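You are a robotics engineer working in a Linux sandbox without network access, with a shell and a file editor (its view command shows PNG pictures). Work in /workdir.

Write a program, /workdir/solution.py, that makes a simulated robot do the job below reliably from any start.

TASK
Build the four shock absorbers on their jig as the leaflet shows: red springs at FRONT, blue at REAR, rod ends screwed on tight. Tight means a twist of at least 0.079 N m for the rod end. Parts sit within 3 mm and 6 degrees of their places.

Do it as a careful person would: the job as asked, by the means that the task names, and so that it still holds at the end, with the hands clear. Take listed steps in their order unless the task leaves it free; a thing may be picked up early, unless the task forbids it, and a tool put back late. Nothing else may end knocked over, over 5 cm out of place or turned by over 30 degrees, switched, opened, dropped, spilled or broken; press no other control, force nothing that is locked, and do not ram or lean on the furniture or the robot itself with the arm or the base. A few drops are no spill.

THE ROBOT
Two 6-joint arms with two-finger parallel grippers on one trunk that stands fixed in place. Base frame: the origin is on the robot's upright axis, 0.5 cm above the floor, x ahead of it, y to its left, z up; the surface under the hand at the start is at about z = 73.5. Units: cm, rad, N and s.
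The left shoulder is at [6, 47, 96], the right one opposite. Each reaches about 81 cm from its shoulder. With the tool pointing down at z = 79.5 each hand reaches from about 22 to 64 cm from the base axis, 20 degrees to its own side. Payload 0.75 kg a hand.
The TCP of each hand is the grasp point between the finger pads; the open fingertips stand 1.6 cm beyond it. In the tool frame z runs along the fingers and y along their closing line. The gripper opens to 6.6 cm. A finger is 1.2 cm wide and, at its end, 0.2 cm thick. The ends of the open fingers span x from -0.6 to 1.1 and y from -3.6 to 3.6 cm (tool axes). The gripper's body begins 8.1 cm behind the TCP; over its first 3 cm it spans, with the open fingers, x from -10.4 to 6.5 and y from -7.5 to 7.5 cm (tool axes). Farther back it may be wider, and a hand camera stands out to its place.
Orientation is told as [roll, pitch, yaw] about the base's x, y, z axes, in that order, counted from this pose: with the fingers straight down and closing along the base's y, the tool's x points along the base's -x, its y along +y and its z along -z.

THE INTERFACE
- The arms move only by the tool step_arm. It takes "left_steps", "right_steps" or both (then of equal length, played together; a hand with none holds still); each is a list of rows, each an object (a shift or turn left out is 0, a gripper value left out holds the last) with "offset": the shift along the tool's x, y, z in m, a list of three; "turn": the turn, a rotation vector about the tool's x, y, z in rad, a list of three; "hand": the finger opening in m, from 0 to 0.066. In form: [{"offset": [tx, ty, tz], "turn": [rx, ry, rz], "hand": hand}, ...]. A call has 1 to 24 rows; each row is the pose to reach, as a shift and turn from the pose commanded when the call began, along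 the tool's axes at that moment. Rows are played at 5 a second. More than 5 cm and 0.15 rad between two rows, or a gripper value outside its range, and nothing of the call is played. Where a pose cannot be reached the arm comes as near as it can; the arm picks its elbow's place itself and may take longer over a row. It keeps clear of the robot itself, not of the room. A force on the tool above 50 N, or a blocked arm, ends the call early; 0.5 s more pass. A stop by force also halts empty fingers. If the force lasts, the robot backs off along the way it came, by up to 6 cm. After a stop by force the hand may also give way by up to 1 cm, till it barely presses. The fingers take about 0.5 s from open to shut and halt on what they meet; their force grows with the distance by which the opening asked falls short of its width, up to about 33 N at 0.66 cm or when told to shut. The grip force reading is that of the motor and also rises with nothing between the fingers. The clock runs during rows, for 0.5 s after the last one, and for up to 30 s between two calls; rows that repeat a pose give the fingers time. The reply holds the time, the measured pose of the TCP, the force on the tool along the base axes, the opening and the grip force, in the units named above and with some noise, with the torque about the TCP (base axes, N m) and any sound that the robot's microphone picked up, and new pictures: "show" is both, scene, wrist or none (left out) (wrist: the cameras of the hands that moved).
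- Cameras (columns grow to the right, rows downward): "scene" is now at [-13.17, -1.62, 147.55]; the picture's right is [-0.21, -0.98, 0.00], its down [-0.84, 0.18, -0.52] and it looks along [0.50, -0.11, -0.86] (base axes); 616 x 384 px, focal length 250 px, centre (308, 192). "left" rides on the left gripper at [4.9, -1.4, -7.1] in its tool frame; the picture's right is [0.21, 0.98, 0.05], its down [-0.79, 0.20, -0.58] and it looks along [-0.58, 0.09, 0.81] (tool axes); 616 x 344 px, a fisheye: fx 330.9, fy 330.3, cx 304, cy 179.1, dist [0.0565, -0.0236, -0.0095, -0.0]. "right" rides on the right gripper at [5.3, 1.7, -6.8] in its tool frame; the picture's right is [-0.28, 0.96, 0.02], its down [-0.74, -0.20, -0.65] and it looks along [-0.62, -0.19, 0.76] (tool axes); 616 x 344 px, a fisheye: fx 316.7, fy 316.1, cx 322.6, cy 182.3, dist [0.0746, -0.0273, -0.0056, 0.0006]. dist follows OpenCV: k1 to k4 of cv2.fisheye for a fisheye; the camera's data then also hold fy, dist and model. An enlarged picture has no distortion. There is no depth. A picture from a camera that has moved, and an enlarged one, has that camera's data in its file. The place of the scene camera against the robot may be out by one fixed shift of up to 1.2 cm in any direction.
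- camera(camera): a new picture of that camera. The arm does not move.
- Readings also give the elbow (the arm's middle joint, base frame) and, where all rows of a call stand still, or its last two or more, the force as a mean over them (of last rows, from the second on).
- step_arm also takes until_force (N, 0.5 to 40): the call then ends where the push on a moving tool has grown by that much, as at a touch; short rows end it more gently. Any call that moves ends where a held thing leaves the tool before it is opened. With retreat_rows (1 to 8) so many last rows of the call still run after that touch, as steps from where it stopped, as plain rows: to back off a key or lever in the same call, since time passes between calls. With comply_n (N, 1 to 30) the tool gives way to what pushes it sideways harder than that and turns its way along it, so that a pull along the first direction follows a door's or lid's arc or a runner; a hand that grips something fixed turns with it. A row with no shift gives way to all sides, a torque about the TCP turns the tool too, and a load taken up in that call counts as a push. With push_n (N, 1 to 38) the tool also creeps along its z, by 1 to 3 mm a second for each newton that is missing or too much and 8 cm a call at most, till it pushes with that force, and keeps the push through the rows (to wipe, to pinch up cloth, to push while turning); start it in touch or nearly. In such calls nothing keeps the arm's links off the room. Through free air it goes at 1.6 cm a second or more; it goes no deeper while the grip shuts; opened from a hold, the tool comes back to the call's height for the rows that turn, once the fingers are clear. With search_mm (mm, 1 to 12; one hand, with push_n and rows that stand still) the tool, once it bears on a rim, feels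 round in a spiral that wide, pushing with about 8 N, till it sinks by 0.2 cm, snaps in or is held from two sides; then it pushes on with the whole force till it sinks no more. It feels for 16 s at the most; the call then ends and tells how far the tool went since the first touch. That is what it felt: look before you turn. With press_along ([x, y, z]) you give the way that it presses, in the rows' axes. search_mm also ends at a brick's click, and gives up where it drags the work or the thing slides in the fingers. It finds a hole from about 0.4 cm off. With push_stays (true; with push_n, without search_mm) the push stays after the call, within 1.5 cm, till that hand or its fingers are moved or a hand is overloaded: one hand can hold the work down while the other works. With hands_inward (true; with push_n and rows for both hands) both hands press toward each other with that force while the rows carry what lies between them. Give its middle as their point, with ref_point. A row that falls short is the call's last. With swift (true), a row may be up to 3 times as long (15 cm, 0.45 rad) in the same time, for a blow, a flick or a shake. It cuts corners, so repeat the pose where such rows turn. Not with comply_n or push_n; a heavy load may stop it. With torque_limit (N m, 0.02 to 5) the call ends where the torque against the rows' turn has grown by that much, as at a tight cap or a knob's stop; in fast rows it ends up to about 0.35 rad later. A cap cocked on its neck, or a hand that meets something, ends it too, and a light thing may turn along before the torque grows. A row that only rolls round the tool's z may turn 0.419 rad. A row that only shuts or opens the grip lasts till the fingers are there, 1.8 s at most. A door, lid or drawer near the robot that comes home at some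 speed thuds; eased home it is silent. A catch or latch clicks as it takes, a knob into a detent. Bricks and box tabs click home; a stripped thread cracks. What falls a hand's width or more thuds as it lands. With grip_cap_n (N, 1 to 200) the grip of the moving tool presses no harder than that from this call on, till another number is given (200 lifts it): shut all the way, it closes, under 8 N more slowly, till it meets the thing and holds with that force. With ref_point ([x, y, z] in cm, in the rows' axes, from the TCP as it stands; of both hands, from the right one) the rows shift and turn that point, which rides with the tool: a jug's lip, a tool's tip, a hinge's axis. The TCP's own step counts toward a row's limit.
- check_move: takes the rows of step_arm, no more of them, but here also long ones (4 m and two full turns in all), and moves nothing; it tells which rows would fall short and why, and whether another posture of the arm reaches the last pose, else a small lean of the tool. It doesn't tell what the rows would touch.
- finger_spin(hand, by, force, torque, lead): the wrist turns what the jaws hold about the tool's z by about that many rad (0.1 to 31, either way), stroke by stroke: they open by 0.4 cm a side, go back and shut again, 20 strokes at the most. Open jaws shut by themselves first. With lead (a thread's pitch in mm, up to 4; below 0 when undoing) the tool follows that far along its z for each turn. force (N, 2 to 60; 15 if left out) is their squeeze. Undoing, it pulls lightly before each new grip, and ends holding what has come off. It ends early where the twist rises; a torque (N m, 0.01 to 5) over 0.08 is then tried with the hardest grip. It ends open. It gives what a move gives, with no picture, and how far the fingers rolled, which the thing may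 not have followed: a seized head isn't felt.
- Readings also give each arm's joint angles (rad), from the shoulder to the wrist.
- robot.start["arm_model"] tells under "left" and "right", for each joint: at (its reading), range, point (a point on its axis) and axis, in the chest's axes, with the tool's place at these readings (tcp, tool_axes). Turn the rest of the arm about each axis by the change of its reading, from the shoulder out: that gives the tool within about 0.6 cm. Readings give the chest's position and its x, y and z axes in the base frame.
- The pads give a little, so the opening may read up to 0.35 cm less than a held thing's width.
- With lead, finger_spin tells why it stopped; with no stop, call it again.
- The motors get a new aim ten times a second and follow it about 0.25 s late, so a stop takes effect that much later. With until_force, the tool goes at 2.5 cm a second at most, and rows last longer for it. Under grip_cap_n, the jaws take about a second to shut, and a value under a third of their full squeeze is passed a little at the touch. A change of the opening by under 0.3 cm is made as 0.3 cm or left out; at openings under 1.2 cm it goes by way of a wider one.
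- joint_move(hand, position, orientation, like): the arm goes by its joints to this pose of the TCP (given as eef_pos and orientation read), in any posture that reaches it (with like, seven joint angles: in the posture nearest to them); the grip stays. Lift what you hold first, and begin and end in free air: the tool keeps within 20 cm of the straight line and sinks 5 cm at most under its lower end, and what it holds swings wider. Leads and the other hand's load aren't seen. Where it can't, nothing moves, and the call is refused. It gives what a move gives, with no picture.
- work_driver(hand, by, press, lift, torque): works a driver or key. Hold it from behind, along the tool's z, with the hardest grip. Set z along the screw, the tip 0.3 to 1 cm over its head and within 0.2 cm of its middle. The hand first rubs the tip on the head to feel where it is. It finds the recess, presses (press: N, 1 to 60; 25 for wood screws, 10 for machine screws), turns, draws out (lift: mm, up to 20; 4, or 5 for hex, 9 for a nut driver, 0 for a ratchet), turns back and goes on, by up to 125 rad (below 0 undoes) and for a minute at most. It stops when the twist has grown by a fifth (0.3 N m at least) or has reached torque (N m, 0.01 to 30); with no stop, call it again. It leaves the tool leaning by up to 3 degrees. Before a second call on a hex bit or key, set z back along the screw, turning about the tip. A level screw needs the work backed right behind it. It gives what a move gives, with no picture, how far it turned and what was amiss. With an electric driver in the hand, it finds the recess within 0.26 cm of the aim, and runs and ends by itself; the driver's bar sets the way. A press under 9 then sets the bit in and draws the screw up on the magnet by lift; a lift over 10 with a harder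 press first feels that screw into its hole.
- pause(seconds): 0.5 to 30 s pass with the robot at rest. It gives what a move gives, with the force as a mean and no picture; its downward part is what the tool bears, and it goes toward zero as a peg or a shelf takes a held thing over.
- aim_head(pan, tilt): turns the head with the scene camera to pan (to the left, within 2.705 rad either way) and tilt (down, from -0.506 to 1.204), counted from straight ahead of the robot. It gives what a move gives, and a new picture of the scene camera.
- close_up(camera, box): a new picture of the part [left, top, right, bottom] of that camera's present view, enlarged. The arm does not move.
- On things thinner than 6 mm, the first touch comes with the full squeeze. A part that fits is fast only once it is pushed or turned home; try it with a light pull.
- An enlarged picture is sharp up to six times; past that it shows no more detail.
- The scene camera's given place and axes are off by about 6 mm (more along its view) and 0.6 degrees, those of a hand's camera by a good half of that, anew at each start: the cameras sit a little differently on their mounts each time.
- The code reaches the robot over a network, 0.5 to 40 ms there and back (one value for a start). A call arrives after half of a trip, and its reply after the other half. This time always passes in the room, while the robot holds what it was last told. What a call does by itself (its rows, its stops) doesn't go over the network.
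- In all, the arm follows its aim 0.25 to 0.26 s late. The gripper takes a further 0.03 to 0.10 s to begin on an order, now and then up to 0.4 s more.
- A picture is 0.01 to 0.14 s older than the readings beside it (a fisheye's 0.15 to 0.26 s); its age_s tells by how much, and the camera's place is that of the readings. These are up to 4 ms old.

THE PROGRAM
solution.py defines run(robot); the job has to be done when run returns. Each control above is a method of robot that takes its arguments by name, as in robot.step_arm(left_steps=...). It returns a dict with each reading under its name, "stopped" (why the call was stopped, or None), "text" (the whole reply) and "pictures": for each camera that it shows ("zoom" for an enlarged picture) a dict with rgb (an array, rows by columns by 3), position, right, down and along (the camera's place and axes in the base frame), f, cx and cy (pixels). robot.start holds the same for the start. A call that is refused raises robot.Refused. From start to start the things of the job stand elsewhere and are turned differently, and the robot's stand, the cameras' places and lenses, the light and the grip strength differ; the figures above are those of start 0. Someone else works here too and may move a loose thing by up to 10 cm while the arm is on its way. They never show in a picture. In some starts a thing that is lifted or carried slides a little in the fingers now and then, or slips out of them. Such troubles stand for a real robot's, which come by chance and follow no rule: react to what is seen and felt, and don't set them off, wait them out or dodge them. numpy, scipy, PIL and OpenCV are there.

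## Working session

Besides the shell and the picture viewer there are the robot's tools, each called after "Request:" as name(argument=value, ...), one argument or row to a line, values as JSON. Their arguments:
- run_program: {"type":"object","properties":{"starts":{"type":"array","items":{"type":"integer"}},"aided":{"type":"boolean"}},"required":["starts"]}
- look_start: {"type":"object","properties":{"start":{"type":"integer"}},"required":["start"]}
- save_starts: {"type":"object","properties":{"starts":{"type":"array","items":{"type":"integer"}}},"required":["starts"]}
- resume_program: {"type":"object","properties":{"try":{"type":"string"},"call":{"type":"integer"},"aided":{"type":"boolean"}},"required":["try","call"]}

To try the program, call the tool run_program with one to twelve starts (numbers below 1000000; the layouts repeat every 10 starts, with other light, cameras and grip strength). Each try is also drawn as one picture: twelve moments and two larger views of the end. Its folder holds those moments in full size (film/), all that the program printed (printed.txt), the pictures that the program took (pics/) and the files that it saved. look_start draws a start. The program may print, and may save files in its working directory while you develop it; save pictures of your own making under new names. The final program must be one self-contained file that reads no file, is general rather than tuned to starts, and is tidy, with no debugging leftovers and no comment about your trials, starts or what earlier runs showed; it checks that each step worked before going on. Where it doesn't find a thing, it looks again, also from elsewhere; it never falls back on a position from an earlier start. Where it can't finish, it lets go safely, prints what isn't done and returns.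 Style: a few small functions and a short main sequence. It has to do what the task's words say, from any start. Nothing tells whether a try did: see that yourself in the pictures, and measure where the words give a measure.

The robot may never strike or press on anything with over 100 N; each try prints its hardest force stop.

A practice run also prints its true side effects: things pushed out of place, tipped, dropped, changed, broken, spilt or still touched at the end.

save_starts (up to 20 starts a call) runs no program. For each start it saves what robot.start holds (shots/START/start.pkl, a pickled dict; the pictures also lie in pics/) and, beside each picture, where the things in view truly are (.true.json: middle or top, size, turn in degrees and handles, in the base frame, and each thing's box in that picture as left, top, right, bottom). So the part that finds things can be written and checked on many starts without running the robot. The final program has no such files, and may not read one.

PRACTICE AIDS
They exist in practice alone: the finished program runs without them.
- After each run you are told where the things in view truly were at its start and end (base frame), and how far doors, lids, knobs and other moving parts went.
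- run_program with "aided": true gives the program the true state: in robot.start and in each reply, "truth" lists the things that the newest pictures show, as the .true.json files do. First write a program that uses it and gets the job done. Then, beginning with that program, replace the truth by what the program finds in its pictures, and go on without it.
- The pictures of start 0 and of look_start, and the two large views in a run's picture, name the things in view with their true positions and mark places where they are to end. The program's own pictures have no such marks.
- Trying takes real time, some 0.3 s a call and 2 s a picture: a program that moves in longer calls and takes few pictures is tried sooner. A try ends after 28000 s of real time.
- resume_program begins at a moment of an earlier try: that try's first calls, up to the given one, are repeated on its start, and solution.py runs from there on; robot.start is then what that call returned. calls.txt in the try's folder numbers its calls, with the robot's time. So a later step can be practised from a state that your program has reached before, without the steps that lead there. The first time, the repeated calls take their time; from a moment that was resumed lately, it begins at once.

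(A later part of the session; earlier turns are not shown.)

```bash
cd /workdir; cat src/30_vision.py src/40_arm.py
```

```text
# ---------------------------------------------------------------- pictures

RAY_STEPS = np.r_[np.geomspace(0.06, 1.5, 14), np.arange(1.8, 12, 0.4)]
# Shares of an outline that meet edges in a picture.
FAINTLY, FAIRLY, CLEARLY = 0.3, 0.4, 0.55


def best_first(pairs):
    return sorted(pairs, key=lambda pair: -pair[1])


def camera_pose(picture):
    axes = np.c_[picture["right"], picture["down"], picture["along"]]
    return pose(picture["position"], Rotation.from_matrix(axes).as_matrix())


def box_round(pixel, size, picture):
    """A box of that size round the pixel, pushed inside the picture."""
    half = np.array(size) / 2
    centre = np.clip(pixel, half, np.array(picture["rgb"].shape[1::-1]) - half)
    return np.r_[centre - half, centre + half].tolist()


class View:
    """An enlarged picture and the pose of its camera."""

    def __init__(self, picture, camera):
        self.camera = camera
        self.focal, self.centre = picture["f"], np.array([picture["cx"], picture["cy"]])
        self.rgb = picture["rgb"]
        self.size = np.array(self.rgb.shape[1::-1])
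        self.image = cv2.GaussianBlur(20 * np.sqrt(self.rgb.astype(np.float32) + 10), (0, 0), 0.9)
        self.noise = max(np.median(norm(self.image[::3, 2:] - self.image[::3, :-2], axis=2)), 0.8)
        self.maps = {}

    def project(self, points):
        local = (points - self.camera[:3, 3]) @ self.camera[:3, :3]
        return local[..., :2] / np.maximum(local[..., 2:], 0.01) * self.focal + self.centre

    def shows(self, pixels):
        return np.all((pixels > 3) & (pixels < self.size - 4), axis=-1)

    def on_level(self, pixels, height):
        """The points at that height which these pixels show."""
        rays = np.c_[(np.atleast_2d(pixels) - self.centre) / self.focal, np.ones(np.size(pixels) // 2)]
        rays = rays @ self.camera[:3, :3].T
        return self.camera[:3, 3] + rays * (height - self.camera[2, 3]) / rays[:, 2:]

    def hidden(self, points, things):
        rays = points[:, None] + RAY_STEPS[:, None] * unit(self.camera[:3, 3] - points)[:, None]
        return np.any([thing.contains(rays).any(1) for thing in things], axis=0)

    def outline(self, thing, others=()):
        """Points and tangents of the thing's edges that no solid hides."""
        edges = thing.shape.edges
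        points = apply(thing.pose, edges[:, :3] * thing.scale)
        tangents, radius = edges[:, 3:6] @ thing.pose[:3, :3].T, edges[:, 6:] * thing.scale
        toward = self.camera[:3, 3] - points
        toward -= tangents * np.sum(toward * tangents, 1, keepdims=True)
        ratio = np.clip(radius / norm(toward, axis=1, keepdims=True), -1, 1)
        points += radius * (np.cross(tangents, unit(toward)) * np.sqrt(1 - ratio ** 2) + unit(toward) * ratio)
        keep = (np.abs(ratio[:, 0]) < 1) & ~self.hidden(points, [thing, *others])
        return points[keep], tangents[keep]

    def normals(self, points, tangents):
        along = unit(self.project(points + 0.01 * tangents) - self.project(points))
        return along[:, ::-1] * [-1, 1]

    def edge_maps(self, slack):
        """For eight directions, how surely an edge lies within some pixels."""
        if slack not in self.maps:
            dx, dy = (cv2.Sobel(self.image, -1, *order) / (4 * self.noise) for order in ((1, 0), (0, 1)))
            xx, yy, xy = (np.einsum("ijk,ijk->ij", a, b) for a, b in ((dx, dx), (dy, dy), (dx, dy)))
            strength, direction = (xx + yy) / (xx + yy + 16), np.arctan2(2 * xy, xx - yy)
            disc = cv2.getStructuringElement(cv2.MORPH_ELLIPSE, (2 * slack + 1,) * 2)
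            maps = [strength * np.maximum(2 * np.cos(direction - k * np.pi / 4) - 1, 0) for k in range(8)]
            maps = np.array([cv2.GaussianBlur(cv2.dilate(m, disc), (0, 0), 0.7 * slack) for m in maps])
            self.maps[slack] = np.pad(maps - 0.5 * maps.mean(0), ((0, 0), (1, 1), (1, 1)))
        return self.maps[slack]

    def scan(self, thing, shifts, slack, others=(), samples=120):
        """How well the thing's outline meets the picture's edges at each of the shifts."""
        points, tangents = self.outline(thing, others)
        if not len(points):
            return np.zeros(len(shifts))
        chosen = np.linspace(0, len(points) - 1, min(samples, len(points))).astype(int)
        bins = np.round(heading(self.normals(points[chosen], tangents[chosen]).T) * 8 / np.pi).astype(int) % 8
        points, shifts = apply(inv(self.camera), points[chosen]), shifts @ self.camera[:3, :3]
        maps, scores = self.edge_maps(slack), []
        for some in np.array_split(shifts.astype(np.float32), len(shifts) // 500 + 1):
            *across, depth = some.T[:, :, None] + points.T.astype(np.float32)[:, None]
            u, v = (np.clip(x / depth * float(self.focal) + float(centre + 1.5), 0, int(size) + 1).astype(int)
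                    for x, centre, size in zip(across, self.centre, self.size))
            scores.append(maps[bins, v, u].mean(1))
        return np.concatenate(scores)

    def best_shift(self, thing, shifts, *options):
        """The thing at the best of the shifts, and its score."""
        scores = self.scan(thing, shifts, *options)
        return thing.shifted(shifts[scores.argmax()]), scores.max()

    def crossings(self, pixels, normals, reach):
        """Offsets and weights of the picture's edges along the normals."""
        steps = np.arange(-reach - 2, reach + 3)
        lines = (pixels[:, None] + steps[:, None] * normals[:, None]).astype(np.float32)
        colours = cv2.remap(self.image, lines, None, cv2.INTER_LINEAR, borderMode=cv2.BORDER_REPLICATE)
        slope = norm(colours[:, 2:] - colours[:, :-2], axis=2) / self.noise
        before, peak, after = slope[:, :-2], slope[:, 1:-1], slope[:, 2:]
        offsets = steps[2:-2] + np.clip(0.5 * (before - after) / np.minimum(before - 2 * peak + after, -1e-6), -1, 1)
        return offsets, (peak > before) * (peak >= after) * peak ** 4 / (peak ** 4 + 3.5 ** 4)

    def fit(self, thing, others=(), reach=6.0, sigma=(1, 1, 1, 0.1, 0.1, 0.1), centre=None):
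        """The thing moved so that its outline lies on the picture's edges, and the share that does.

        sigma tells how far it may be shifted and turned, reach how many pixels it may be off."""
        centre = thing.pose[:3, 3] if centre is None else centre
        prior, change, fitted = np.diag(1 / np.square(sigma)), np.zeros(6), thing
        for width in np.geomspace(reach, 0.8, 2 + int(np.log2(reach))):
            points, tangents = self.outline(fitted, others)
            inside = self.shows(self.project(points))
            if inside.sum() < 12:
                return thing, 0.0
            points, normals = points[inside], self.normals(points[inside], tangents[inside])
            pixels = self.project(points)
            offsets, strength = self.crossings(pixels, normals, int(3 * width) + 1)
            slope = np.array([np.sum((self.project(points + 1e-3 * axis) - pixels) * normals, 1)
                              for axis in np.eye(3)]).T / 1e-3
            jacobian, step = np.c_[slope, np.cross(points - centre - change[:3], slope)], np.zeros(6)
            for _ in range(12):
                match = strength * np.exp(-0.5 * ((offsets - (jacobian @ step)[:, None]) / width) ** 2)
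                weights = match / (match.sum(1, keepdims=True) + 0.3) / width ** 2
                step = np.linalg.solve(jacobian.T * weights.sum(1) @ jacobian + prior,
                                       jacobian.T @ np.sum(weights * offsets, 1) - prior @ change)
            change += step
            fitted = thing.at(moved(thing.pose, change[:3], change[3:], centre))
        return fitted, match.max(1).sum() / max(len(points), 25)

    def sweep(self, thing, radius, layer=0.0):
        """Shifts across the line of sight to the thing, and how many pixels they lie apart."""
        ray = thing.middle - self.camera[:3, 3]
        pixel = norm(ray) / self.focal
        slack = int(np.clip(radius / pixel / 15, 2, 5))
        across = span(radius, slack * pixel)
        return grid([layer], across, across) @ np.linalg.svd(ray[None])[2], slack

    def offset(self, things, radius, others=()):
        """The shift at which the things, moved together, best meet the picture's edges."""
        shifts, slack = self.sweep(things[0], radius)
        return shifts[sum(self.scan(thing, shifts, slack, [*things, *others]) for thing in things).argmax()]

    def find(self, thing, radius, others=(), depth=0.0, **options):
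        """As fit, for a thing that may be so far off across the line of sight and along it."""
        fits = []
        for layer in span(depth, 0.03 * norm(thing.middle - self.camera[:3, 3])):
            shifts, slack = self.sweep(thing, radius, layer)
            fits.append(self.fit(self.best_shift(thing, shifts, slack, others)[0], others, 2 * slack, **options))
        return best_first(fits)[0]

    def seek(self, thing, radius, others=(), **options):
        """As find, but where the thing does not show clearly it searches farther."""
        near = self.find(thing, radius, others, **options)
        far = near if near[1] > CLEARLY else self.find(thing, 3 * radius, others, radius, **options)
        return far if far[1] > max(near[1], FAIRLY) + 0.1 else near


# ---------------------------------------------------------------- arms
# Postures count six joints so that the tool's axes are Rz Ry Ry Rz Ry Rz, with straight links.

JOINTS = [0, 1, 3, 4, 5, 6]
LEEWAY = np.array([0.15, 0.025, 0.15, 0.15, 0.15, 0.15])
STRAIGHTEST_ELBOW = 0.2
OPEN_WIDE, SHUT = 6.6, 0.1


class Arm:
    """An arm with its hand camera. Poses are true ones: the readings corrected by the calibration."""

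    def __init__(self, robot, side):
        self.robot, self.side = robot, side
        model, self.lens = robot.start["arm_model"][side], robot.start["pictures"][side]
        shoulder, elbow, wrist = np.array(model["point"])[[1, 3, 5]]
        self.shoulder = shoulder + robot.start["chest position"]
        self.links = [norm(elbow - shoulder), norm(wrist - elbow), norm(model["tcp"] - wrist)]
        self.outward = np.sign(shoulder[1])
        self.signs = np.array([-self.outward, 1, 1, -self.outward, 1, -self.outward])
        self.zeros = np.array([0, 0.196, -0.196, 0, 0, 0])
        self.low, self.high = np.array(model["range"])[JOINTS].T + self.zeros + np.outer([0.4, -0.4], LEEWAY)
        self.low[2] = STRAIGHTEST_ELBOW
        self.offsets, self.shift, self.trim = np.zeros(6), np.zeros(3), np.zeros((2, 6))
        self.note(robot.start)
        self.mount = inv(self.tool) @ camera_pose(self.lens)
        self.aim, self.load, self.squeezing = None, None, False

    def note(self, reply):
        """Takes over the readings of a reply."""
        self.reply, self.width = reply, reply[self.side + "_width"]
        angles = np.array(reply[self.side + "_joint angles"])[JOINTS] * self.signs + self.zeros
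        axes = Rotation.from_euler("xyz", reply[self.side + "_orientation"]).as_matrix() @ FINGERS_DOWN
        finer = self.solutions(pose(reply[self.side + "_eef_pos"] + self.shift, axes))
        self.reading = next((q for q in finer if norm(q - angles) < 0.02), angles)

    @property
    def posture(self):
        return self.reading + self.offsets

    @property
    def tool(self):
        return self.forward(self.posture)

    @property
    def fingers(self):
        return Thing(fingers_shape(self.width), self.tool, 1.0)

    @property
    def held(self):
        return self.load.at(self.tool @ self.load.pose)

    @property
    def camera(self):
        return self.tool @ self.mount

    @property
    def twist(self):
        return self.reply[self.side + "_ft_torque"][2]

    def hold(self, part):
        """Notes where the part in the fingers is."""
        self.load = part.at(inv(self.tool) @ part.pose)

    def elbow(self, q):
        return self.shoulder + self.shift + self.links[0] * rot_z(q[0]) @ rot_y(q[1]) @ UP

    def forward(self, q):
        forearm = rot_z(q[0]) @ rot_y(q[1] + q[2])
        axes = forearm @ rot_z(q[3]) @ rot_y(q[4]) @ rot_z(q[5])
        return pose(self.elbow(q) + self.links[1] * forearm[:, 2] + self.links[2] * axes[:, 2], axes)

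    def solutions(self, tool):
        upper, lower, hand = self.links
        wrist = tool[:3, 3] - hand * tool[:3, 2] - self.shoulder - self.shift
        cosine = (wrist @ wrist - upper ** 2 - lower ** 2) / (2 * upper * lower)
        if abs(cosine) > 1:
            return []
        waist, bend = heading(wrist), np.arccos(cosine)
        lift = np.arctan2(norm(wrist[:2]), wrist[2]) - np.arctan2(lower * np.sin(bend), upper + lower * cosine)
        rest = rot_y(-lift - bend) @ rot_z(-waist) @ tool[:3, :3]
        return [np.array([waist, lift, bend, heading(flip * rest[:, 2]), flip * tilt(rest),
                          np.arctan2(flip * rest[2, 1], -flip * rest[2, 0])]) for flip in (1, -1)]

    def inverse(self, tool, near=None):
        """The posture that reaches the pose, or None. With near, it continues that posture."""
        postures = [q for q in self.solutions(tool)
                    if np.all(q - self.offsets > self.low) and np.all(q - self.offsets < self.high)]
        if near is None:
            return min(postures, key=lambda q: abs(q[3]), default=None)
        return next((q for q in postures if np.abs(q - near).max() < 1.4), None)

    def limited(self, q):
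        return np.clip(q, self.low + self.offsets, self.high + self.offsets)

    def balls(self, q, hand):
        """Balls round the forearm, the camera and the hand."""
        tool = self.forward(q)
        forearm = row_of_balls((*self.elbow(q), 5), (*apply(tool, -self.links[2] * UP), 4), 8)
        return np.vstack([placed(tool, np.vstack([hand, (*apply(self.mount, -0.6 * UP), 1.5)])), forearm])

    def body(self, q, width):
        """The arm as an obstacle."""
        return obstacle(self.balls(q, fingers_shape(width).balls))

    def command(self, q, directions):
        """The motor angles at which the soft joints come to rest in the posture, coming in these directions."""
        hand = self.forward(q)[:3, 2]
        forearm, weight = rot_z(q[0]) @ rot_y(q[1] + q[2]), np.cross(UP, hand)
        lever = np.sin(q[1]) + 0.6 * np.sin(q[1] + q[2]) + 0.15 * hand @ rot_z(q[0])[:, 0]
        sag = [0, 4.5 + 17 * lever, 6, 11 * weight @ forearm[:, 2], 3 * weight @ forearm @ rot_z(q[3])[:, 1], 0]
        friction = np.array([2.0, 10 + 8.5 * abs(lever), 6.5, 2.3, 3, 2.2])
        trim = np.where(directions > 0, *self.trim) * np.abs(directions)
        return q - self.offsets + (directions * friction - sag) / 1000 + trim

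    def jump(self, goal):
        """Goes straight through joint space, in legs so short that the robot takes no detour."""
        start = self.posture
        points = np.array([self.forward(q)[:3, 3] for q in np.linspace(start, goal, 9)])
        bulge = norm(points - np.linspace(points[0], points[-1], 9), axis=1).max()
        dip = points[[0, -1], 2].min() - points[:, 2].min()
        for q in np.linspace(start, goal, 2 + int(np.sqrt(max(bulge / 16, dip / 3))))[1:]:
            self.move_joints(q)

    def move_joints(self, q, halvings=4):
        angles = self.command(q, np.clip((q - self.posture) / 0.02, -1, 1))
        aim = self.forward(angles)
        try:
            self.note(self.robot.joint_move(
                hand=self.side, position=(aim[:3, 3] - self.shift).tolist(),
                orientation=Rotation.from_matrix(aim[:3, :3] @ FINGERS_DOWN).as_euler("xyz").tolist(),
                like=np.insert((angles - self.zeros) * self.signs, 2, 0).tolist()))
        except self.robot.Refused as refusal:
            if halvings < 2: print("refused", self.side, self.posture, q, refusal)  # dev
            if not halvings:
                raise Setback(f"the {self.side} arm was refused: {refusal}") from None
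            for leg in ((self.posture + q) / 2, q):
                self.move_joints(leg, halvings - 1)
        else:
            self.finish(aim)

    def finish(self, aim):
        """The commanded pose is known only after a call that ran through."""
        self.aim = None if self.reply["stopped"] or "out of reach" in self.reply["text"] else aim
        if self.reply["stopped"]:
            raise Setback(f"the {self.side} arm was stopped: {self.reply['stopped']}")

    def play(self, rows, aim, **options):
        try:
            self.note(self.robot.step_arm(**{self.side + "_steps": rows}, **options))
        except self.robot.Refused as refusal:
            self.aim = None
            raise Setback(f"the {self.side} arm was refused: {refusal}") from None
        self.finish(aim)

    def follow(self, tools, free=True):
        """Plays a path of up to 20 poses. In free air, the miss at its end trims the friction model."""
        if self.aim is None:
            self.jump(self.posture)
        path = [self.posture]
        for tool in tools:
            path.append(self.inverse(tool, path[-1]))
            if path[-1] is None:
                raise Setback(f"the {self.side} arm cannot reach that far")
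        steps = np.diff(path, axis=0)
        directions = np.sign(steps) * (np.abs(steps) * len(steps) > 0.001)
        aims = [self.forward(self.command(q, d)) for q, d in zip(path, [*directions, directions[-1]])]
        rows = [inv(self.aim) @ aim for aim in aims + aims[-1:]]
        rows = [{"offset": (row[:3, 3] / 100).tolist(), "turn": rotvec(row).tolist()} for row in rows]
        swift = any(norm(rotvec(b @ inv(a))) > 0.14 for a, b in zip([self.aim, *aims], aims))
        self.play(rows, aims[-1], swift=swift)
        if free:
            miss = np.clip(path[-1] - self.posture, -0.008, 0.008) * [0.4, 0.6, 0.4, 0.1, 0.2, 0.1]
            self.trim = np.clip(self.trim + miss * [directions[-1] > 0, directions[-1] < 0], -0.012, 0.012)

    def slide(self, goal, step=1.0, free=True):
        """Goes along a straight line."""
        start = self.tool
        shift, turn = goal[:3, 3] - start[:3, 3], rotvec(goal @ inv(start))
        count = int(np.clip(max(norm(shift) / step, norm(turn) / 0.06) + 1.5, 1, 20))
        shares = np.sin(np.arange(1, count + 1) / count * np.pi / 2)
        self.follow([moved(start, share * shift, share * turn) for share in shares], free)

    def settle(self, goal, tolerance=0.12, tries=4):
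        for _ in range(tries):
            self.slide(goal)
            if norm((goal - self.tool)[:3, 3]) < tolerance:
                break

    def rest(self):
        self.note(self.robot.pause(seconds=0.5))

    def grip(self, width, **options):
        self.squeezing = width == 0
        self.play([{"hand": width / 100}] * 2, self.aim, **options)

    def open(self, width):
        if abs(self.width - width) > 0.3:
            self.grip(width)

    def look(self, point, radius):
        """An enlarged picture of the hand camera that shows so much round the point."""
        local = apply(inv(self.camera), point)
        angle = np.arctan2(norm(local[:2]), local[2])
        pixel = (self.lens["cx"], self.lens["cy"]) + self.lens["f"] * angle * unit(local[:2])
        size = np.clip(2 * self.lens["f"] * np.arctan(radius / norm(local)), 104, 336)
        reply = self.robot.close_up(camera=self.side, box=box_round(pixel, (size, size), self.lens))
        return View(reply["pictures"]["zoom"], self.camera)


class Head:
    """The scene camera, turned toward the table."""

    def __init__(self, robot, pan):
        self.robot = robot
        self.lens = robot.aim_head(pan=pan, tilt=0.85)["pictures"]["scene"]
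        self.whole = View(self.lens, camera_pose(self.lens))

    def look(self, point, zoom=6.0):
        box = box_round(self.whole.project(point), self.whole.size / zoom, self.lens)
        return View(self.robot.close_up(camera="scene", box=box)["pictures"]["zoom"], self.whole.camera)

    def panorama(self, points):
        """One sharp picture that shows all the points, put together from enlarged ones."""
        width, height = self.whole.size
        pixels = self.whole.project(points)
        cells = np.unique(pixels[self.whole.shows(pixels)] * 6 // self.whole.size, axis=0).astype(int)
        rgb = cv2.resize(self.lens["rgb"], None, fx=6, fy=6)
        for column, row in cells:
            box = np.array([column * width, row * height, (column + 1) * width, (row + 1) * height])
            tile = self.robot.close_up(camera="scene", box=(box / 6).tolist())["pictures"]["zoom"]
            place = rgb[box[1]:box[3], box[0]:box[2]]
            place[:] = np.clip(tile["rgb"] * np.median((place + 1.0) / (tile["rgb"] + 1.0), axis=(0, 1)), 0, 255)
        (left, top), (right, bottom) = cells.min(0) * self.whole.size, (cells.max(0) + 1) * self.whole.size
        return View({"rgb": rgb[top:bottom, left:right], "f": tile["f"], "cx": tile["cx"] + box[0] - left,
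                     "cy": tile["cy"] + box[1] - top}, self.whole.camera)
```

```bash
cd /workdir; cat src/50_calibration.py src/55_survey.py src/60_bench.py
```

```text
# ---------------------------------------------------------------- calibration

ROUGH_TABLE = 74.0
WORK_AREA = grid(np.arange(24, 78, 3), np.arange(-68, 50, 3), [ROUGH_TABLE, ROUGH_TABLE + 6])
SIGHT_ANGLE = 0.4
# How far the six joints, the shoulder's place and the hand camera's axes are apt to be off.
ERROR_SIZES = [0.02, 0.007, 0.007, 0.1, 0.1, 0.1] + [1.0] * 3 + [0.006] * 3


def leaning(azimuth, lean):
    """Tool axes with the camera on the side of the azimuth and the hand leaning over to that side."""
    return rot_z(azimuth + np.pi) @ rot_y(-lean) @ FINGERS_DOWN


def viewpoint(arm, point, azimuth, elevation, distance):
    """The tool pose from which the hand camera sees the point past the fingertips."""
    axes = leaning(azimuth, np.pi / 2 - elevation - SIGHT_ANGLE)
    return pose(point + distance * rot_z(azimuth) @ rot_y(-elevation)[:, 0] - axes @ arm.mount[:3, 3], axes)


def parked(arm):
    return arm.inverse(pose(arm.shoulder + (17, 20 * arm.outward, 8), leaning(np.pi + 0.85 * arm.outward, 0)))


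def calibrate_mount(arm):
    """Shifts the hand camera to where it sees its own fingers."""
    view = arm.look(arm.fingers.point(0.5), 6)
    fingers, share = view.find(arm.fingers, 0.9, depth=0.7, sigma=(1, 1, 1, 0.002, 0.002, 0.002))
    return share, inv(fingers.pose) @ view.camera


def coloured(view):
    """Masks of what is red and what is blue."""
    red, green, blue = np.moveaxis(cv2.GaussianBlur(view.rgb, (0, 0), 1).astype(np.float32) + 3, 2, 0)
    return (red > 1.6 * green) & (red * blue > 1.3 * green ** 2), blue > 1.3 * red


def closed(mask, size):
    return cv2.morphologyEx(mask.astype(np.uint8), cv2.MORPH_CLOSE, np.ones((size, size)))


def find_jig(view):
    """The jig, from the pair of a red and a blue label that its outline fits best."""
    labels, found = [], []
    for mask in coloured(view):
        _, _, stats, middles = cv2.connectedComponentsWithStats(closed(mask, 21))
        areas = stats[:, cv2.CC_STAT_AREA]
        labels.append(view.on_level(middles[(areas > 900) & (areas < 7000)], ROUGH_TABLE + PLATE_THICKNESS))
    for front, rear in itertools.product(*labels):
        scale, axes = norm(front - rear) / 14, rot_z(heading(front - rear) - np.pi / 2)
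        if 0.82 < scale < 1.25:
            jig = Thing(JIG, pose((front + rear) / 2 + 2.8 * scale * axes[:, 0], axes), scale)
            found.append(view.find(jig, 1.5, depth=3, sigma=(3, 3, 3, 0.004, 0.004, 0.1)))
    jig, share = max(found, key=lambda fit: fit[1], default=(None, 0))
    if share < 0.5:
        raise Setback("the jig is not in view")
    return jig


def sight_jig(arm, jig):
    """Postures of the arm, each with the pose of its camera against the jig."""
    mounts, sightings = [calibrate_mount(arm)], []
    for turn, elevation, distance in ((0.1, 0.75, 42), (0.9, 0.7, 44), (0.5, 0.9, 36), (-0.4, 0.8, 40),
                                      (1.5, 0.95, 35), (0.5, 0.55, 38), (1.1, 0.95, 33), (-0.15, 0.9, 37),
                                      (1.4, 0.7, 44), (0.45, 0.7, 46), (1.0, 0.9, 38), (0.2, 0.9, 40)):
        posture = arm.inverse(viewpoint(arm, jig.middle, np.pi - turn * arm.outward, elevation, distance))
        if posture is None or len(sightings) == 6:
            continue
        arm.jump(posture)
        arm.rest()
        if len(mounts) < 3:
            mounts.append(calibrate_mount(arm))
            arm.mount = max(mounts, key=lambda fit: fit[0])[1]
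        view = arm.look(jig.middle, 20)
        rolls = np.outer(span(0.1, 0.05), unit(jig.middle - view.camera[:3, 3]))
        seen, share = max((view.find(jig.at(moved(jig.pose, turn=roll)), 8, [arm.fingers], 3, sigma=[5] * 6)
                           for roll in rolls), key=lambda fit: fit[1])
        seen, share = view.fit(seen, [arm.fingers], sigma=[5] * 6)
        if share > 0.55:
            sightings.append((arm.reading, inv(seen.pose) @ view.camera))
    arm.jump(parked(arm))
    if len(sightings) < 3:
        raise Setback(f"the {arm.side} camera does not find the jig")
    return sightings


def calibrate(arms, head, rough):
    """Finds the joints' offsets and the cameras' true poses, and returns the true jig."""
    sightings = [sight_jig(arm, rough) for arm in arms]
    mounts = [arm.mount for arm in arms]

    def jig_of(x):
        return Thing(JIG, pose(rough.pose[:3, 3] + x[:3], rot_z(heading(rough.pose[:, 0]) + x[3])),
                     rough.scale * (1 + x[4]))

    def misses(x):
        result = [x[5:] / np.tile(ERROR_SIZES, 2)]
        for arm, mount, seen, errors in zip(arms, mounts, sightings, x[5:].reshape(2, -1)):
            arm.offsets, arm.shift, arm.mount = errors[:6], errors[6:9], moved(mount, turn=errors[9:], about=UP)
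            for reading, camera in seen:
                camera = jig_of(x).pose @ pose(camera[:3, 3] * (1 + x[4]), camera[:3, :3])
                miss = inv(arm.forward(reading + arm.offsets)) @ camera @ inv(arm.mount)
                result += [(apply(miss, 15 * UP) - 15 * UP) / 0.07, rotvec(miss) / 0.003]
        return np.concatenate(result)

    solution = least_squares(misses, np.zeros(29), x_scale="jac", loss="soft_l1", f_scale=5, max_nfev=15).x
    solution = least_squares(misses, solution, x_scale="jac", loss="cauchy", f_scale=2, max_nfev=15).x
    if np.median(np.abs(misses(solution))) > 2:
        raise Setback("the hand cameras disagree about the jig")
    jig, camera = jig_of(solution), inv(rough.pose) @ head.whole.camera
    head.whole.camera[:] = jig.pose @ pose(camera[:3, 3] * jig.scale / rough.scale, camera[:3, :3])
    print("jig", jig.pose[:3, 3], round(jig.scale, 3), [len(s) for s in sightings], np.abs(misses(solution)).mean().round(2))  # dev
    return jig


# ---------------------------------------------------------------- finding the parts

COUNTS = {DAMPER: 4, RED_SPRING: 2, BLUE_SPRING: 2, CUP: 4, COLLAR: 4, ROD_END: 4}
LEAST_SCORES = {DAMPER: 0.76, RED_SPRING: 0.72, BLUE_SPRING: 0.72, CUP: 0.98, COLLAR: 0.92, ROD_END: 0.82}
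# The tilts and rolls at which the parts usually rest, and those at which they may after a fall.
UPRIGHT, LYING = (0, 0), (np.pi / 2, 0)
USUAL_RESTS = dict.fromkeys(COUNTS, [UPRIGHT]) | {CUP: [UPRIGHT, (np.pi, 0)], ROD_END: [UPRIGHT, (1.71, 0), (1.5, 1.57)]}
FALLEN_RESTS = dict.fromkeys(COUNTS, [LYING]) | {DAMPER: [(1.63, 0)], ROD_END: [(1.2, 0), (2.2, 0), (1.6, 0.8), (1.6, -0.8)]}
LEANING_RESTS = grid([0.4, 0.8, 1.1, 1.4, 1.7, 2.0, 2.3, 2.7], np.arange(6) * np.pi / 6)
TABLE_MAP = np.arange(18, 90, 0.5), np.arange(-78, 58, 0.5)


class Colours:
    """Masks, at half size, of where a picture has the colour of each kind of part, judged against the table."""

    def __init__(self, view):
        self.view = view
        small = cv2.pyrDown(view.rgb)
        table = cv2.medianBlur(np.pad(small[::8, ::8], ((20, 20), (20, 20), (0, 0)), "reflect"), 41)[20:-20, 20:-20]
        self.yellowness = np.log((small[..., 0] + 2.0) / (small[..., 2] + 2.0))
        tint = np.log((small + 2.0) / (cv2.resize(table, small.shape[1::-1]) + 2.0))
        red, green, blue = np.moveaxis(tint, 2, 0)
        yellow = closed((red - blue > 0.25) & (green - blue > 0.15), 7)
        dark = closed((green < -0.4) & (2 * red - blue < -0.8) & (blue - red < 1), 7)
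        _, labels, stats, _ = cv2.connectedComponentsWithStats(dark)
        pixel = 2 * norm(view.on_level(view.size / 2, ROUGH_TABLE) - view.camera[:3, 3]) / view.focal
        self.masks = {DAMPER: yellow, CUP: yellow,
                      RED_SPRING: closed((red - green > 0.35) & (red + blue - 2 * green > 0.2), 15),
                      BLUE_SPRING: closed((blue - red > 0.75) & (blue > -0.3), 15),
                      COLLAR: closed((blue - red > 0.1) & (blue > -0.4), 17),
                      ROD_END: dark * (stats[labels, cv2.CC_STAT_AREA] * pixel ** 2 < 17)}
        self.rough = closed(cv2.morphologyEx(tint, cv2.MORPH_GRADIENT, np.ones((3, 3))).max(2) > 0.2, 9)

    def sample(self, image, points):
        columns, rows = np.clip(self.view.project(points) // 2, 0, np.array(image.shape[::-1]) - 1).astype(int).T
        return image[rows, columns]

    def cover(self, things, margin=0):
        """The mask of what the things cover."""
        mask = np.zeros_like(self.rough)
        for thing in things:
            hull = cv2.convexHull(np.round(self.view.project(self.view.outline(thing)[0]) / 2).astype(np.int32))
            cv2.polylines(cv2.fillConvexPoly(mask, hull, 1), [hull], True, 1, 2 * margin + 1)
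        return mask

    def spots(self, shape, known):
        """Pixels all over the unexplained patches of the part's colour, from the likeliest on."""
        mask = cv2.pyrDown((self.masks[shape] > self.cover(known, 1)).astype(np.float32))
        response = (mask > 0.5) * (1 + cv2.GaussianBlur(mask, (0, 0), 2.5) - cv2.GaussianBlur(mask, (0, 0), 6))
        for _ in range(400):
            _, best, _, pixel = cv2.minMaxLoc(response)
            if best > 0:
                cv2.circle(response, pixel, int(4 + shape.height), 0, -1)
                yield 4 * np.array(pixel)

    def score(self, part, share):
        """The share of its outline that is seen, and half as much for a patch of its colour that has this outline."""
        mask, inside = self.masks[part.shape], self.cover([part])
        patch = mask & self.cover([part], 10)
        return share + 0.5 * cv2.countNonZero(patch & inside) / (cv2.countNonZero(patch | inside) + 1)


def resting_poses(shape, rests):
    """The ways in which the shape can rest on the level 0."""
    for angle, roll in rests:
        axes = rot([angle, 0, 0]) @ rot_z(roll)
        across = np.sqrt(1.0001 - (shape.edges[:, 3:6] @ axes[2]) ** 2)
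        lowest = np.min(shape.edges[:, :3] @ axes[2] - np.abs(shape.edges[:, 6]) * across)
        if shape is DAMPER and not angle:
            lowest -= STAND_FLOOR
        for turn in AZIMUTHS if np.sin(angle) > 0.1 else AZIMUTHS[:12 if shape is ROD_END else 1]:
            yield pose(-lowest * UP, rot_z(turn) @ axes)


def refine(colours, part, known):
    """The resting part fitted to the picture, and its score."""
    near = [thing for thing in known if norm(thing.middle - part.middle) < 10]
    part, _ = colours.view.best_shift(part, grid(span(0.5, 0.07), span(0.35, 0.07), [0]), 1, near)
    part, share = colours.view.fit(part, near, 2, (0.3, 0.3, 0.01, 0.005, 0.005, 0.1), part.middle)
    return part, colours.score(part, share)


def guesses_at(bench, view, shape, pixel, frames):
    """The part near the pixel in each of the resting poses, with how well it meets the picture's edges."""
    floor, across = bench.floor(view.on_level(pixel, bench.table + 1.6)[0]), span(0.9 + 0.25 * shape.height, 0.13)
    shifts, guesses = grid(across, across, [0]), []
    for frame in frames:
        part = Thing(shape, pose(frame[:3, 3] * bench.scale + floor * UP, frame[:3, :3]), bench.scale)
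        part = part.shifted(view.on_level(pixel, part.middle[2])[0] - part.middle)
        slack = max(2, int(0.13 * view.focal / norm(part.middle - view.camera[:3, 3])))
        guesses.append(view.best_shift(part, shifts, slack))
    return guesses


def distinct(found, known, least):
    """The finds with at least that score, the best first, that keep out of each other and of the known parts."""
    parts = []
    for part, score in best_first(found):
        if score > least and all(gap(part.balls, other.balls) > -0.7 for other in known + parts):
            parts.append(part)
    return parts


def search(bench, colours, shape, rests):
    """Adds the missing parts of this shape that the picture shows to the loose ones."""
    view, frames, known, found = colours.view, list(resting_poses(shape, rests)), bench.parts(), []
    sockets = [Thing(SOCKET, bench.jig.pose @ pose(place * bench.scale), bench.scale) for place in SOCKET_PLACES]
    pixels = [pixel for pixel in colours.spots(shape, known + sockets)
              if bench.on_top(view.on_level(pixel, bench.table + 2)[0])]
    for pixel in pixels[:25 + 100 // len(frames)]:
        guesses = best_first(guesses_at(bench, view, shape, pixel, frames))[:5]
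        found += [refine(colours, part, known) for part, _ in guesses]
        if len(distinct(found, known, LEAST_SCORES[shape] + 0.12)) >= bench.missing(shape):
            break
    SCORES.extend((p, dict(found)[p]) for p in distinct(found, known, 0))  # dev
    bench.loose += distinct(found, known, LEAST_SCORES[shape])[:bench.missing(shape)]


def find_strip(bench, view):
    places = np.array([place for place in grid(*TABLE_MAP, [bench.table]) if bench.on_top(place)])
    strips = [Thing(STRIP, pose(places.mean(0), rot_z(turn)), bench.scale) for turn in np.arange(0, np.pi, 0.07)]
    guesses = [view.best_shift(strip, places - places.mean(0), 5, (), 40) for strip in strips]
    fits = [view.find(strip, 1, sigma=(1, 1, 1, 0.001, 0.001, 0.1)) for strip, _ in best_first(guesses)[:8]]
    strip, share = best_first(fits)[0]
    strip = strip.at(pose(view.on_level(view.project(strip.point(0)), bench.table)[0], strip.pose[:3, :3]))
    print("strip", strip.pose[:3, 3], np.array([f[1] for f in fits]))  # dev
    return [strip] if share > 0.45 else []


def table_top(bench, colours):
    """A map of the table as far as it shows: its wood is more yellow than the leaflets and the jig's plate."""
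    yellowness = colours.sample(colours.yellowness, grid(*TABLE_MAP, [bench.table])).reshape(len(TABLE_MAP[0]), -1)
    plate = colours.sample(colours.yellowness, apply(bench.jig.pose, grid([2.8], span(12, 1), [0])))
    wood = yellowness > (np.median(plate) + np.median(yellowness[10:90, 60:200])) / 2
    outlines, _ = cv2.findContours(1 - closed(~wood, 3), cv2.RETR_EXTERNAL, cv2.CHAIN_APPROX_SIMPLE)
    top = cv2.fillPoly(np.zeros(wood.shape, np.uint8), [max(outlines, key=cv2.contourArea)], 1)
    return binary_fill_holes(closed(top, 11))


def leaflets(bench):
    """Balls along the boards that lean back from where the table's far side is hidden."""
    ends = TABLE_MAP[0][len(bench.top) - 1 - bench.top[::-1].argmax(0)]
    inner = [i for i in range(3, len(ends) - 3) if 58 < ends[i] < 84 and np.ptp(ends[i - 3:i + 4]) < 3]
    return obstacle([(ends[i] + 2 + 0.5 * height, TABLE_MAP[1][i], bench.table + height, 1.8)
                     for i in inner if i % 4 == 0 or i - 1 not in inner or i + 1 not in inner
                     for height in range(1, 30, 3)])


def clutter(bench, colours):
    """Balls on all else that lies on the table."""
    rough = colours.rough > colours.cover([bench.jig, *bench.strips, *bench.parts()], 7)
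    rough = cv2.dilate(1 - closed(~rough, 2), np.ones((9, 9)))
    points = grid(TABLE_MAP[0][::3], TABLE_MAP[1][::3], [bench.table + 0.9])
    found = (colours.sample(rough, points) > 0) & binary_erosion(bench.top, iterations=4)[::3, ::3].ravel()
    return obstacle([(*point, 1.1) for point in points[found]])


def survey(bench, view):
    """Checks the known loose parts in the overview and looks for the missing ones."""
    colours = Colours(view)
    if bench.top is None:
        bench.top = table_top(bench, colours)
        bench.fixtures.append(leaflets(bench))
    if not any(view.fit(strip, reach=2)[1] > 0.45 for strip in bench.strips):
        bench.strips = find_strip(bench, view)
    bench.loose = [part for part in bench.loose if refine(colours, part, bench.parts([part]))[1] > LEAST_SCORES[part.shape]]
    for shape, rests in (*USUAL_RESTS.items(), *FALLEN_RESTS.items()):
        if bench.missing(shape):
            search(bench, colours, shape, rests)
    bench.clutter = clutter(bench, colours)


SCORES = []  # dev
# ---------------------------------------------------------------- the bench and free paths

ROBOT_DECK = obstacle([*row_of_balls((15, -70, 80.5, 3), (15, 70, 80.5, 3), 47),
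                       *[(6, y, z, 8) for y in (47, -47) for z in (86, 95)]])


class Bench:
    """The robot and all that is known of the table before it."""

    def __init__(self, arms, head, jig):
        self.arms, self.head, self.jig, self.scale = arms, head, jig, jig.scale
        self.table, self.top, self.clutter = jig.point(-PLATE_THICKNESS)[2], None, obstacle([])
        self.loose, self.examined, self.strips, self.fixtures = [], [], [], [ROBOT_DECK]
        self.stacks, self.tight, self.failed_grasps = [[] for _ in SOCKET_PLACES], [], []

    def other(self, arm):
        return self.arms[arm is self.arms[0]]

    def parts(self, but=()):
        return [part for part in itertools.chain(self.loose, *self.stacks) if part not in but]

    def things(self, but=()):
        return [self.jig, self.clutter, *self.strips, *self.fixtures, *self.parts(but)]

    def missing(self, shape):
        return COUNTS[shape] - sum(part.shape is shape for part in self.parts() + [a.load for a in self.arms if a.load])

    def on_top(self, point):
        row, column = (int(2 * (x - axis[0]) + 0.5) for x, axis in zip(point, TABLE_MAP))
        return 0 <= row < self.top.shape[0] and 0 <= column < self.top.shape[1] and self.top[row, column]

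    def floor(self, point):
        """The height of what a part rests on there."""
        for thing, height in (self.jig, PLATE_THICKNESS), *((strip, STRIP_HEIGHT) for strip in self.strips):
            if thing.contains(np.array([*point[:2], self.table + 0.3])):
                return self.table + height * self.scale
        return self.table

    def room(self, arm, width, things, load=None):
        """A function that tells how much of the wanted room the arm has in a posture. Fingertips need least."""
        obstacles, hand = np.vstack([thing.balls for thing in things]), fingers_shape(width).balls
        obstacles = obstacles[norm(obstacles[:, :3] - arm.shoulder, axis=1) < 88]
        if load is not None:
            hand = np.vstack([hand, load.balls])

        def clearance(q, extra=0.0):
            balls = arm.balls(q, hand)
            centres, radii = balls[:, :3], balls[:, 3]
            beside = (cdist(centres, obstacles[:, :3]) - obstacles[:, 3]).min(1)
            below = centres[:, 2] - self.table + 0.5 * (radii < 0.7)
            return np.min((np.minimum(beside, below) - radii) / (extra + 0.35 + 0.5 * np.minimum(radii, 2)))
        return clearance

    def room_now(self, arm):
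        other = self.other(arm)
        things = [*self.things(), other.body(other.posture, other.width), *([other.held] if other.load else [])]
        return self.room(arm, arm.width, things, arm.load)

    def travel(self, arm, goal):
        """Takes the arm to a posture, lifting it as far as the way needs."""
        room, ends = self.room_now(arm), np.array([arm.tool, arm.forward(goal)])[:, :3, 3]

        def lifted(q, angle):
            return arm.limited(q + angle * np.array([0, -1, 0, 0, np.cos(q[3]), 0]))

        def drawn_in(q, angle):
            return arm.limited(q + angle * np.array([0, -0.9, 1, 0, 0, 0]))

        def margin(route):
            postures = [q for a, b in zip(route, route[1:]) for q in np.linspace(a, b, int(20 * norm(b - a)) + 4)]
            distances = [norm(ends - arm.forward(q)[:3, 3], axis=1).min() for q in postures]
            return min(room(q, min(3.5, 0.2 * far)) for q, far in zip(postures[1:], distances[1:]))

        lifts = sorted(itertools.product((0, 0.12, 0.25, 0.45), repeat=2), key=sum)
        vias = [[lifted(q, angle) for q, angle in zip((arm.posture, goal), angles) if angle] for angles in lifts]
        vias += [[drawn_in(arm.posture, first), lifted(drawn_in(goal, second), 0.2)]
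                 for first, second in grid([0.3, 0.6, 1], [0, 0.5, 1])]
        vias += [[np.r_[parked(arm)[0] * share + q[0] * (1 - share), lifted(q, angle)[1:]] for q in (arm.posture, goal)]
                 for share, angle in grid([0.2, 0.5], [0.1, 0.3])]
        routes = []
        for via in vias:
            routes.append(([*via, goal], margin([arm.posture, *via, goal])))
            if routes[-1][1] >= min(1, room(goal)):
                break
        route, best = best_first(routes)[0]
        if best < 0.6: print("  narrow way", arm.side, round(best, 2), SPY.n)  # dev
        if best < min(room(arm.posture), 0):
            raise Setback(f"the {arm.side} arm finds no free way")
        for posture in route:
            arm.jump(posture)

    def park(self, arm):
        if norm(arm.posture - parked(arm)) > 0.1:
            self.travel(arm, parked(arm))

    def go(self, arm, tool):
        """Travels to a pose, sending the other arm away if it is idle and near."""
        goal, other = arm.inverse(tool), self.other(arm)
        if goal is None:
            raise Setback(f"the {arm.side} arm cannot reach that far")
        way = np.vstack([arm.body(q, arm.width).balls for q in np.linspace(arm.posture, goal, 6)[1:]])
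        if other.load is None and gap(way, other.body(other.posture, other.width).balls) < 7:
            self.park(other)
        self.travel(arm, goal)

    def watch(self, arm, point, wanted, postures):
        """Brings the hand camera as near as it can to a view (azimuth, elevation, distance) of the point,
        out of the way of the other arm in these postures."""
        other = self.other(arm)
        bodies = [other.body(q, other.width + 1.5) for q in postures]
        room = self.room(arm, OPEN_WIDE, self.things() + bodies)
        screens = np.vstack([thing.balls for thing in self.parts() + bodies[:1]])
        screens = screens[norm((screens[:, :3] - point)[:, :2], axis=1) > 3.5]
        changes = grid(span(3.1, 0.2), np.arange(0, 0.7, 0.15), np.arange(0, 41, 8))
        drawbacks = norm([np.tan(changes[:, 0]), 0.2 * changes[:, 0], 2 * changes[:, 1], 0.025 * changes[:, 2]], axis=0)
        for change in changes[np.argsort(drawbacks)]:
            tool = viewpoint(arm, point, *(change + wanted))
            posture, ray = arm.inverse(tool), row_of_balls((*point, 1.4), (*(tool @ arm.mount)[:3, 3], 0.5), 20)
            if posture is not None and posture[2] > 0.55 and gap(ray, screens) > 0 and room(posture, 3) > 1:
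                arm.open(OPEN_WIDE)
                self.travel(arm, posture)
                if np.min(drawbacks[np.all(changes == change, 1)]) > 1: print("  watch", change)  # dev
                return arm.rest()
        raise Setback(f"the {arm.side} camera gets no view")
```

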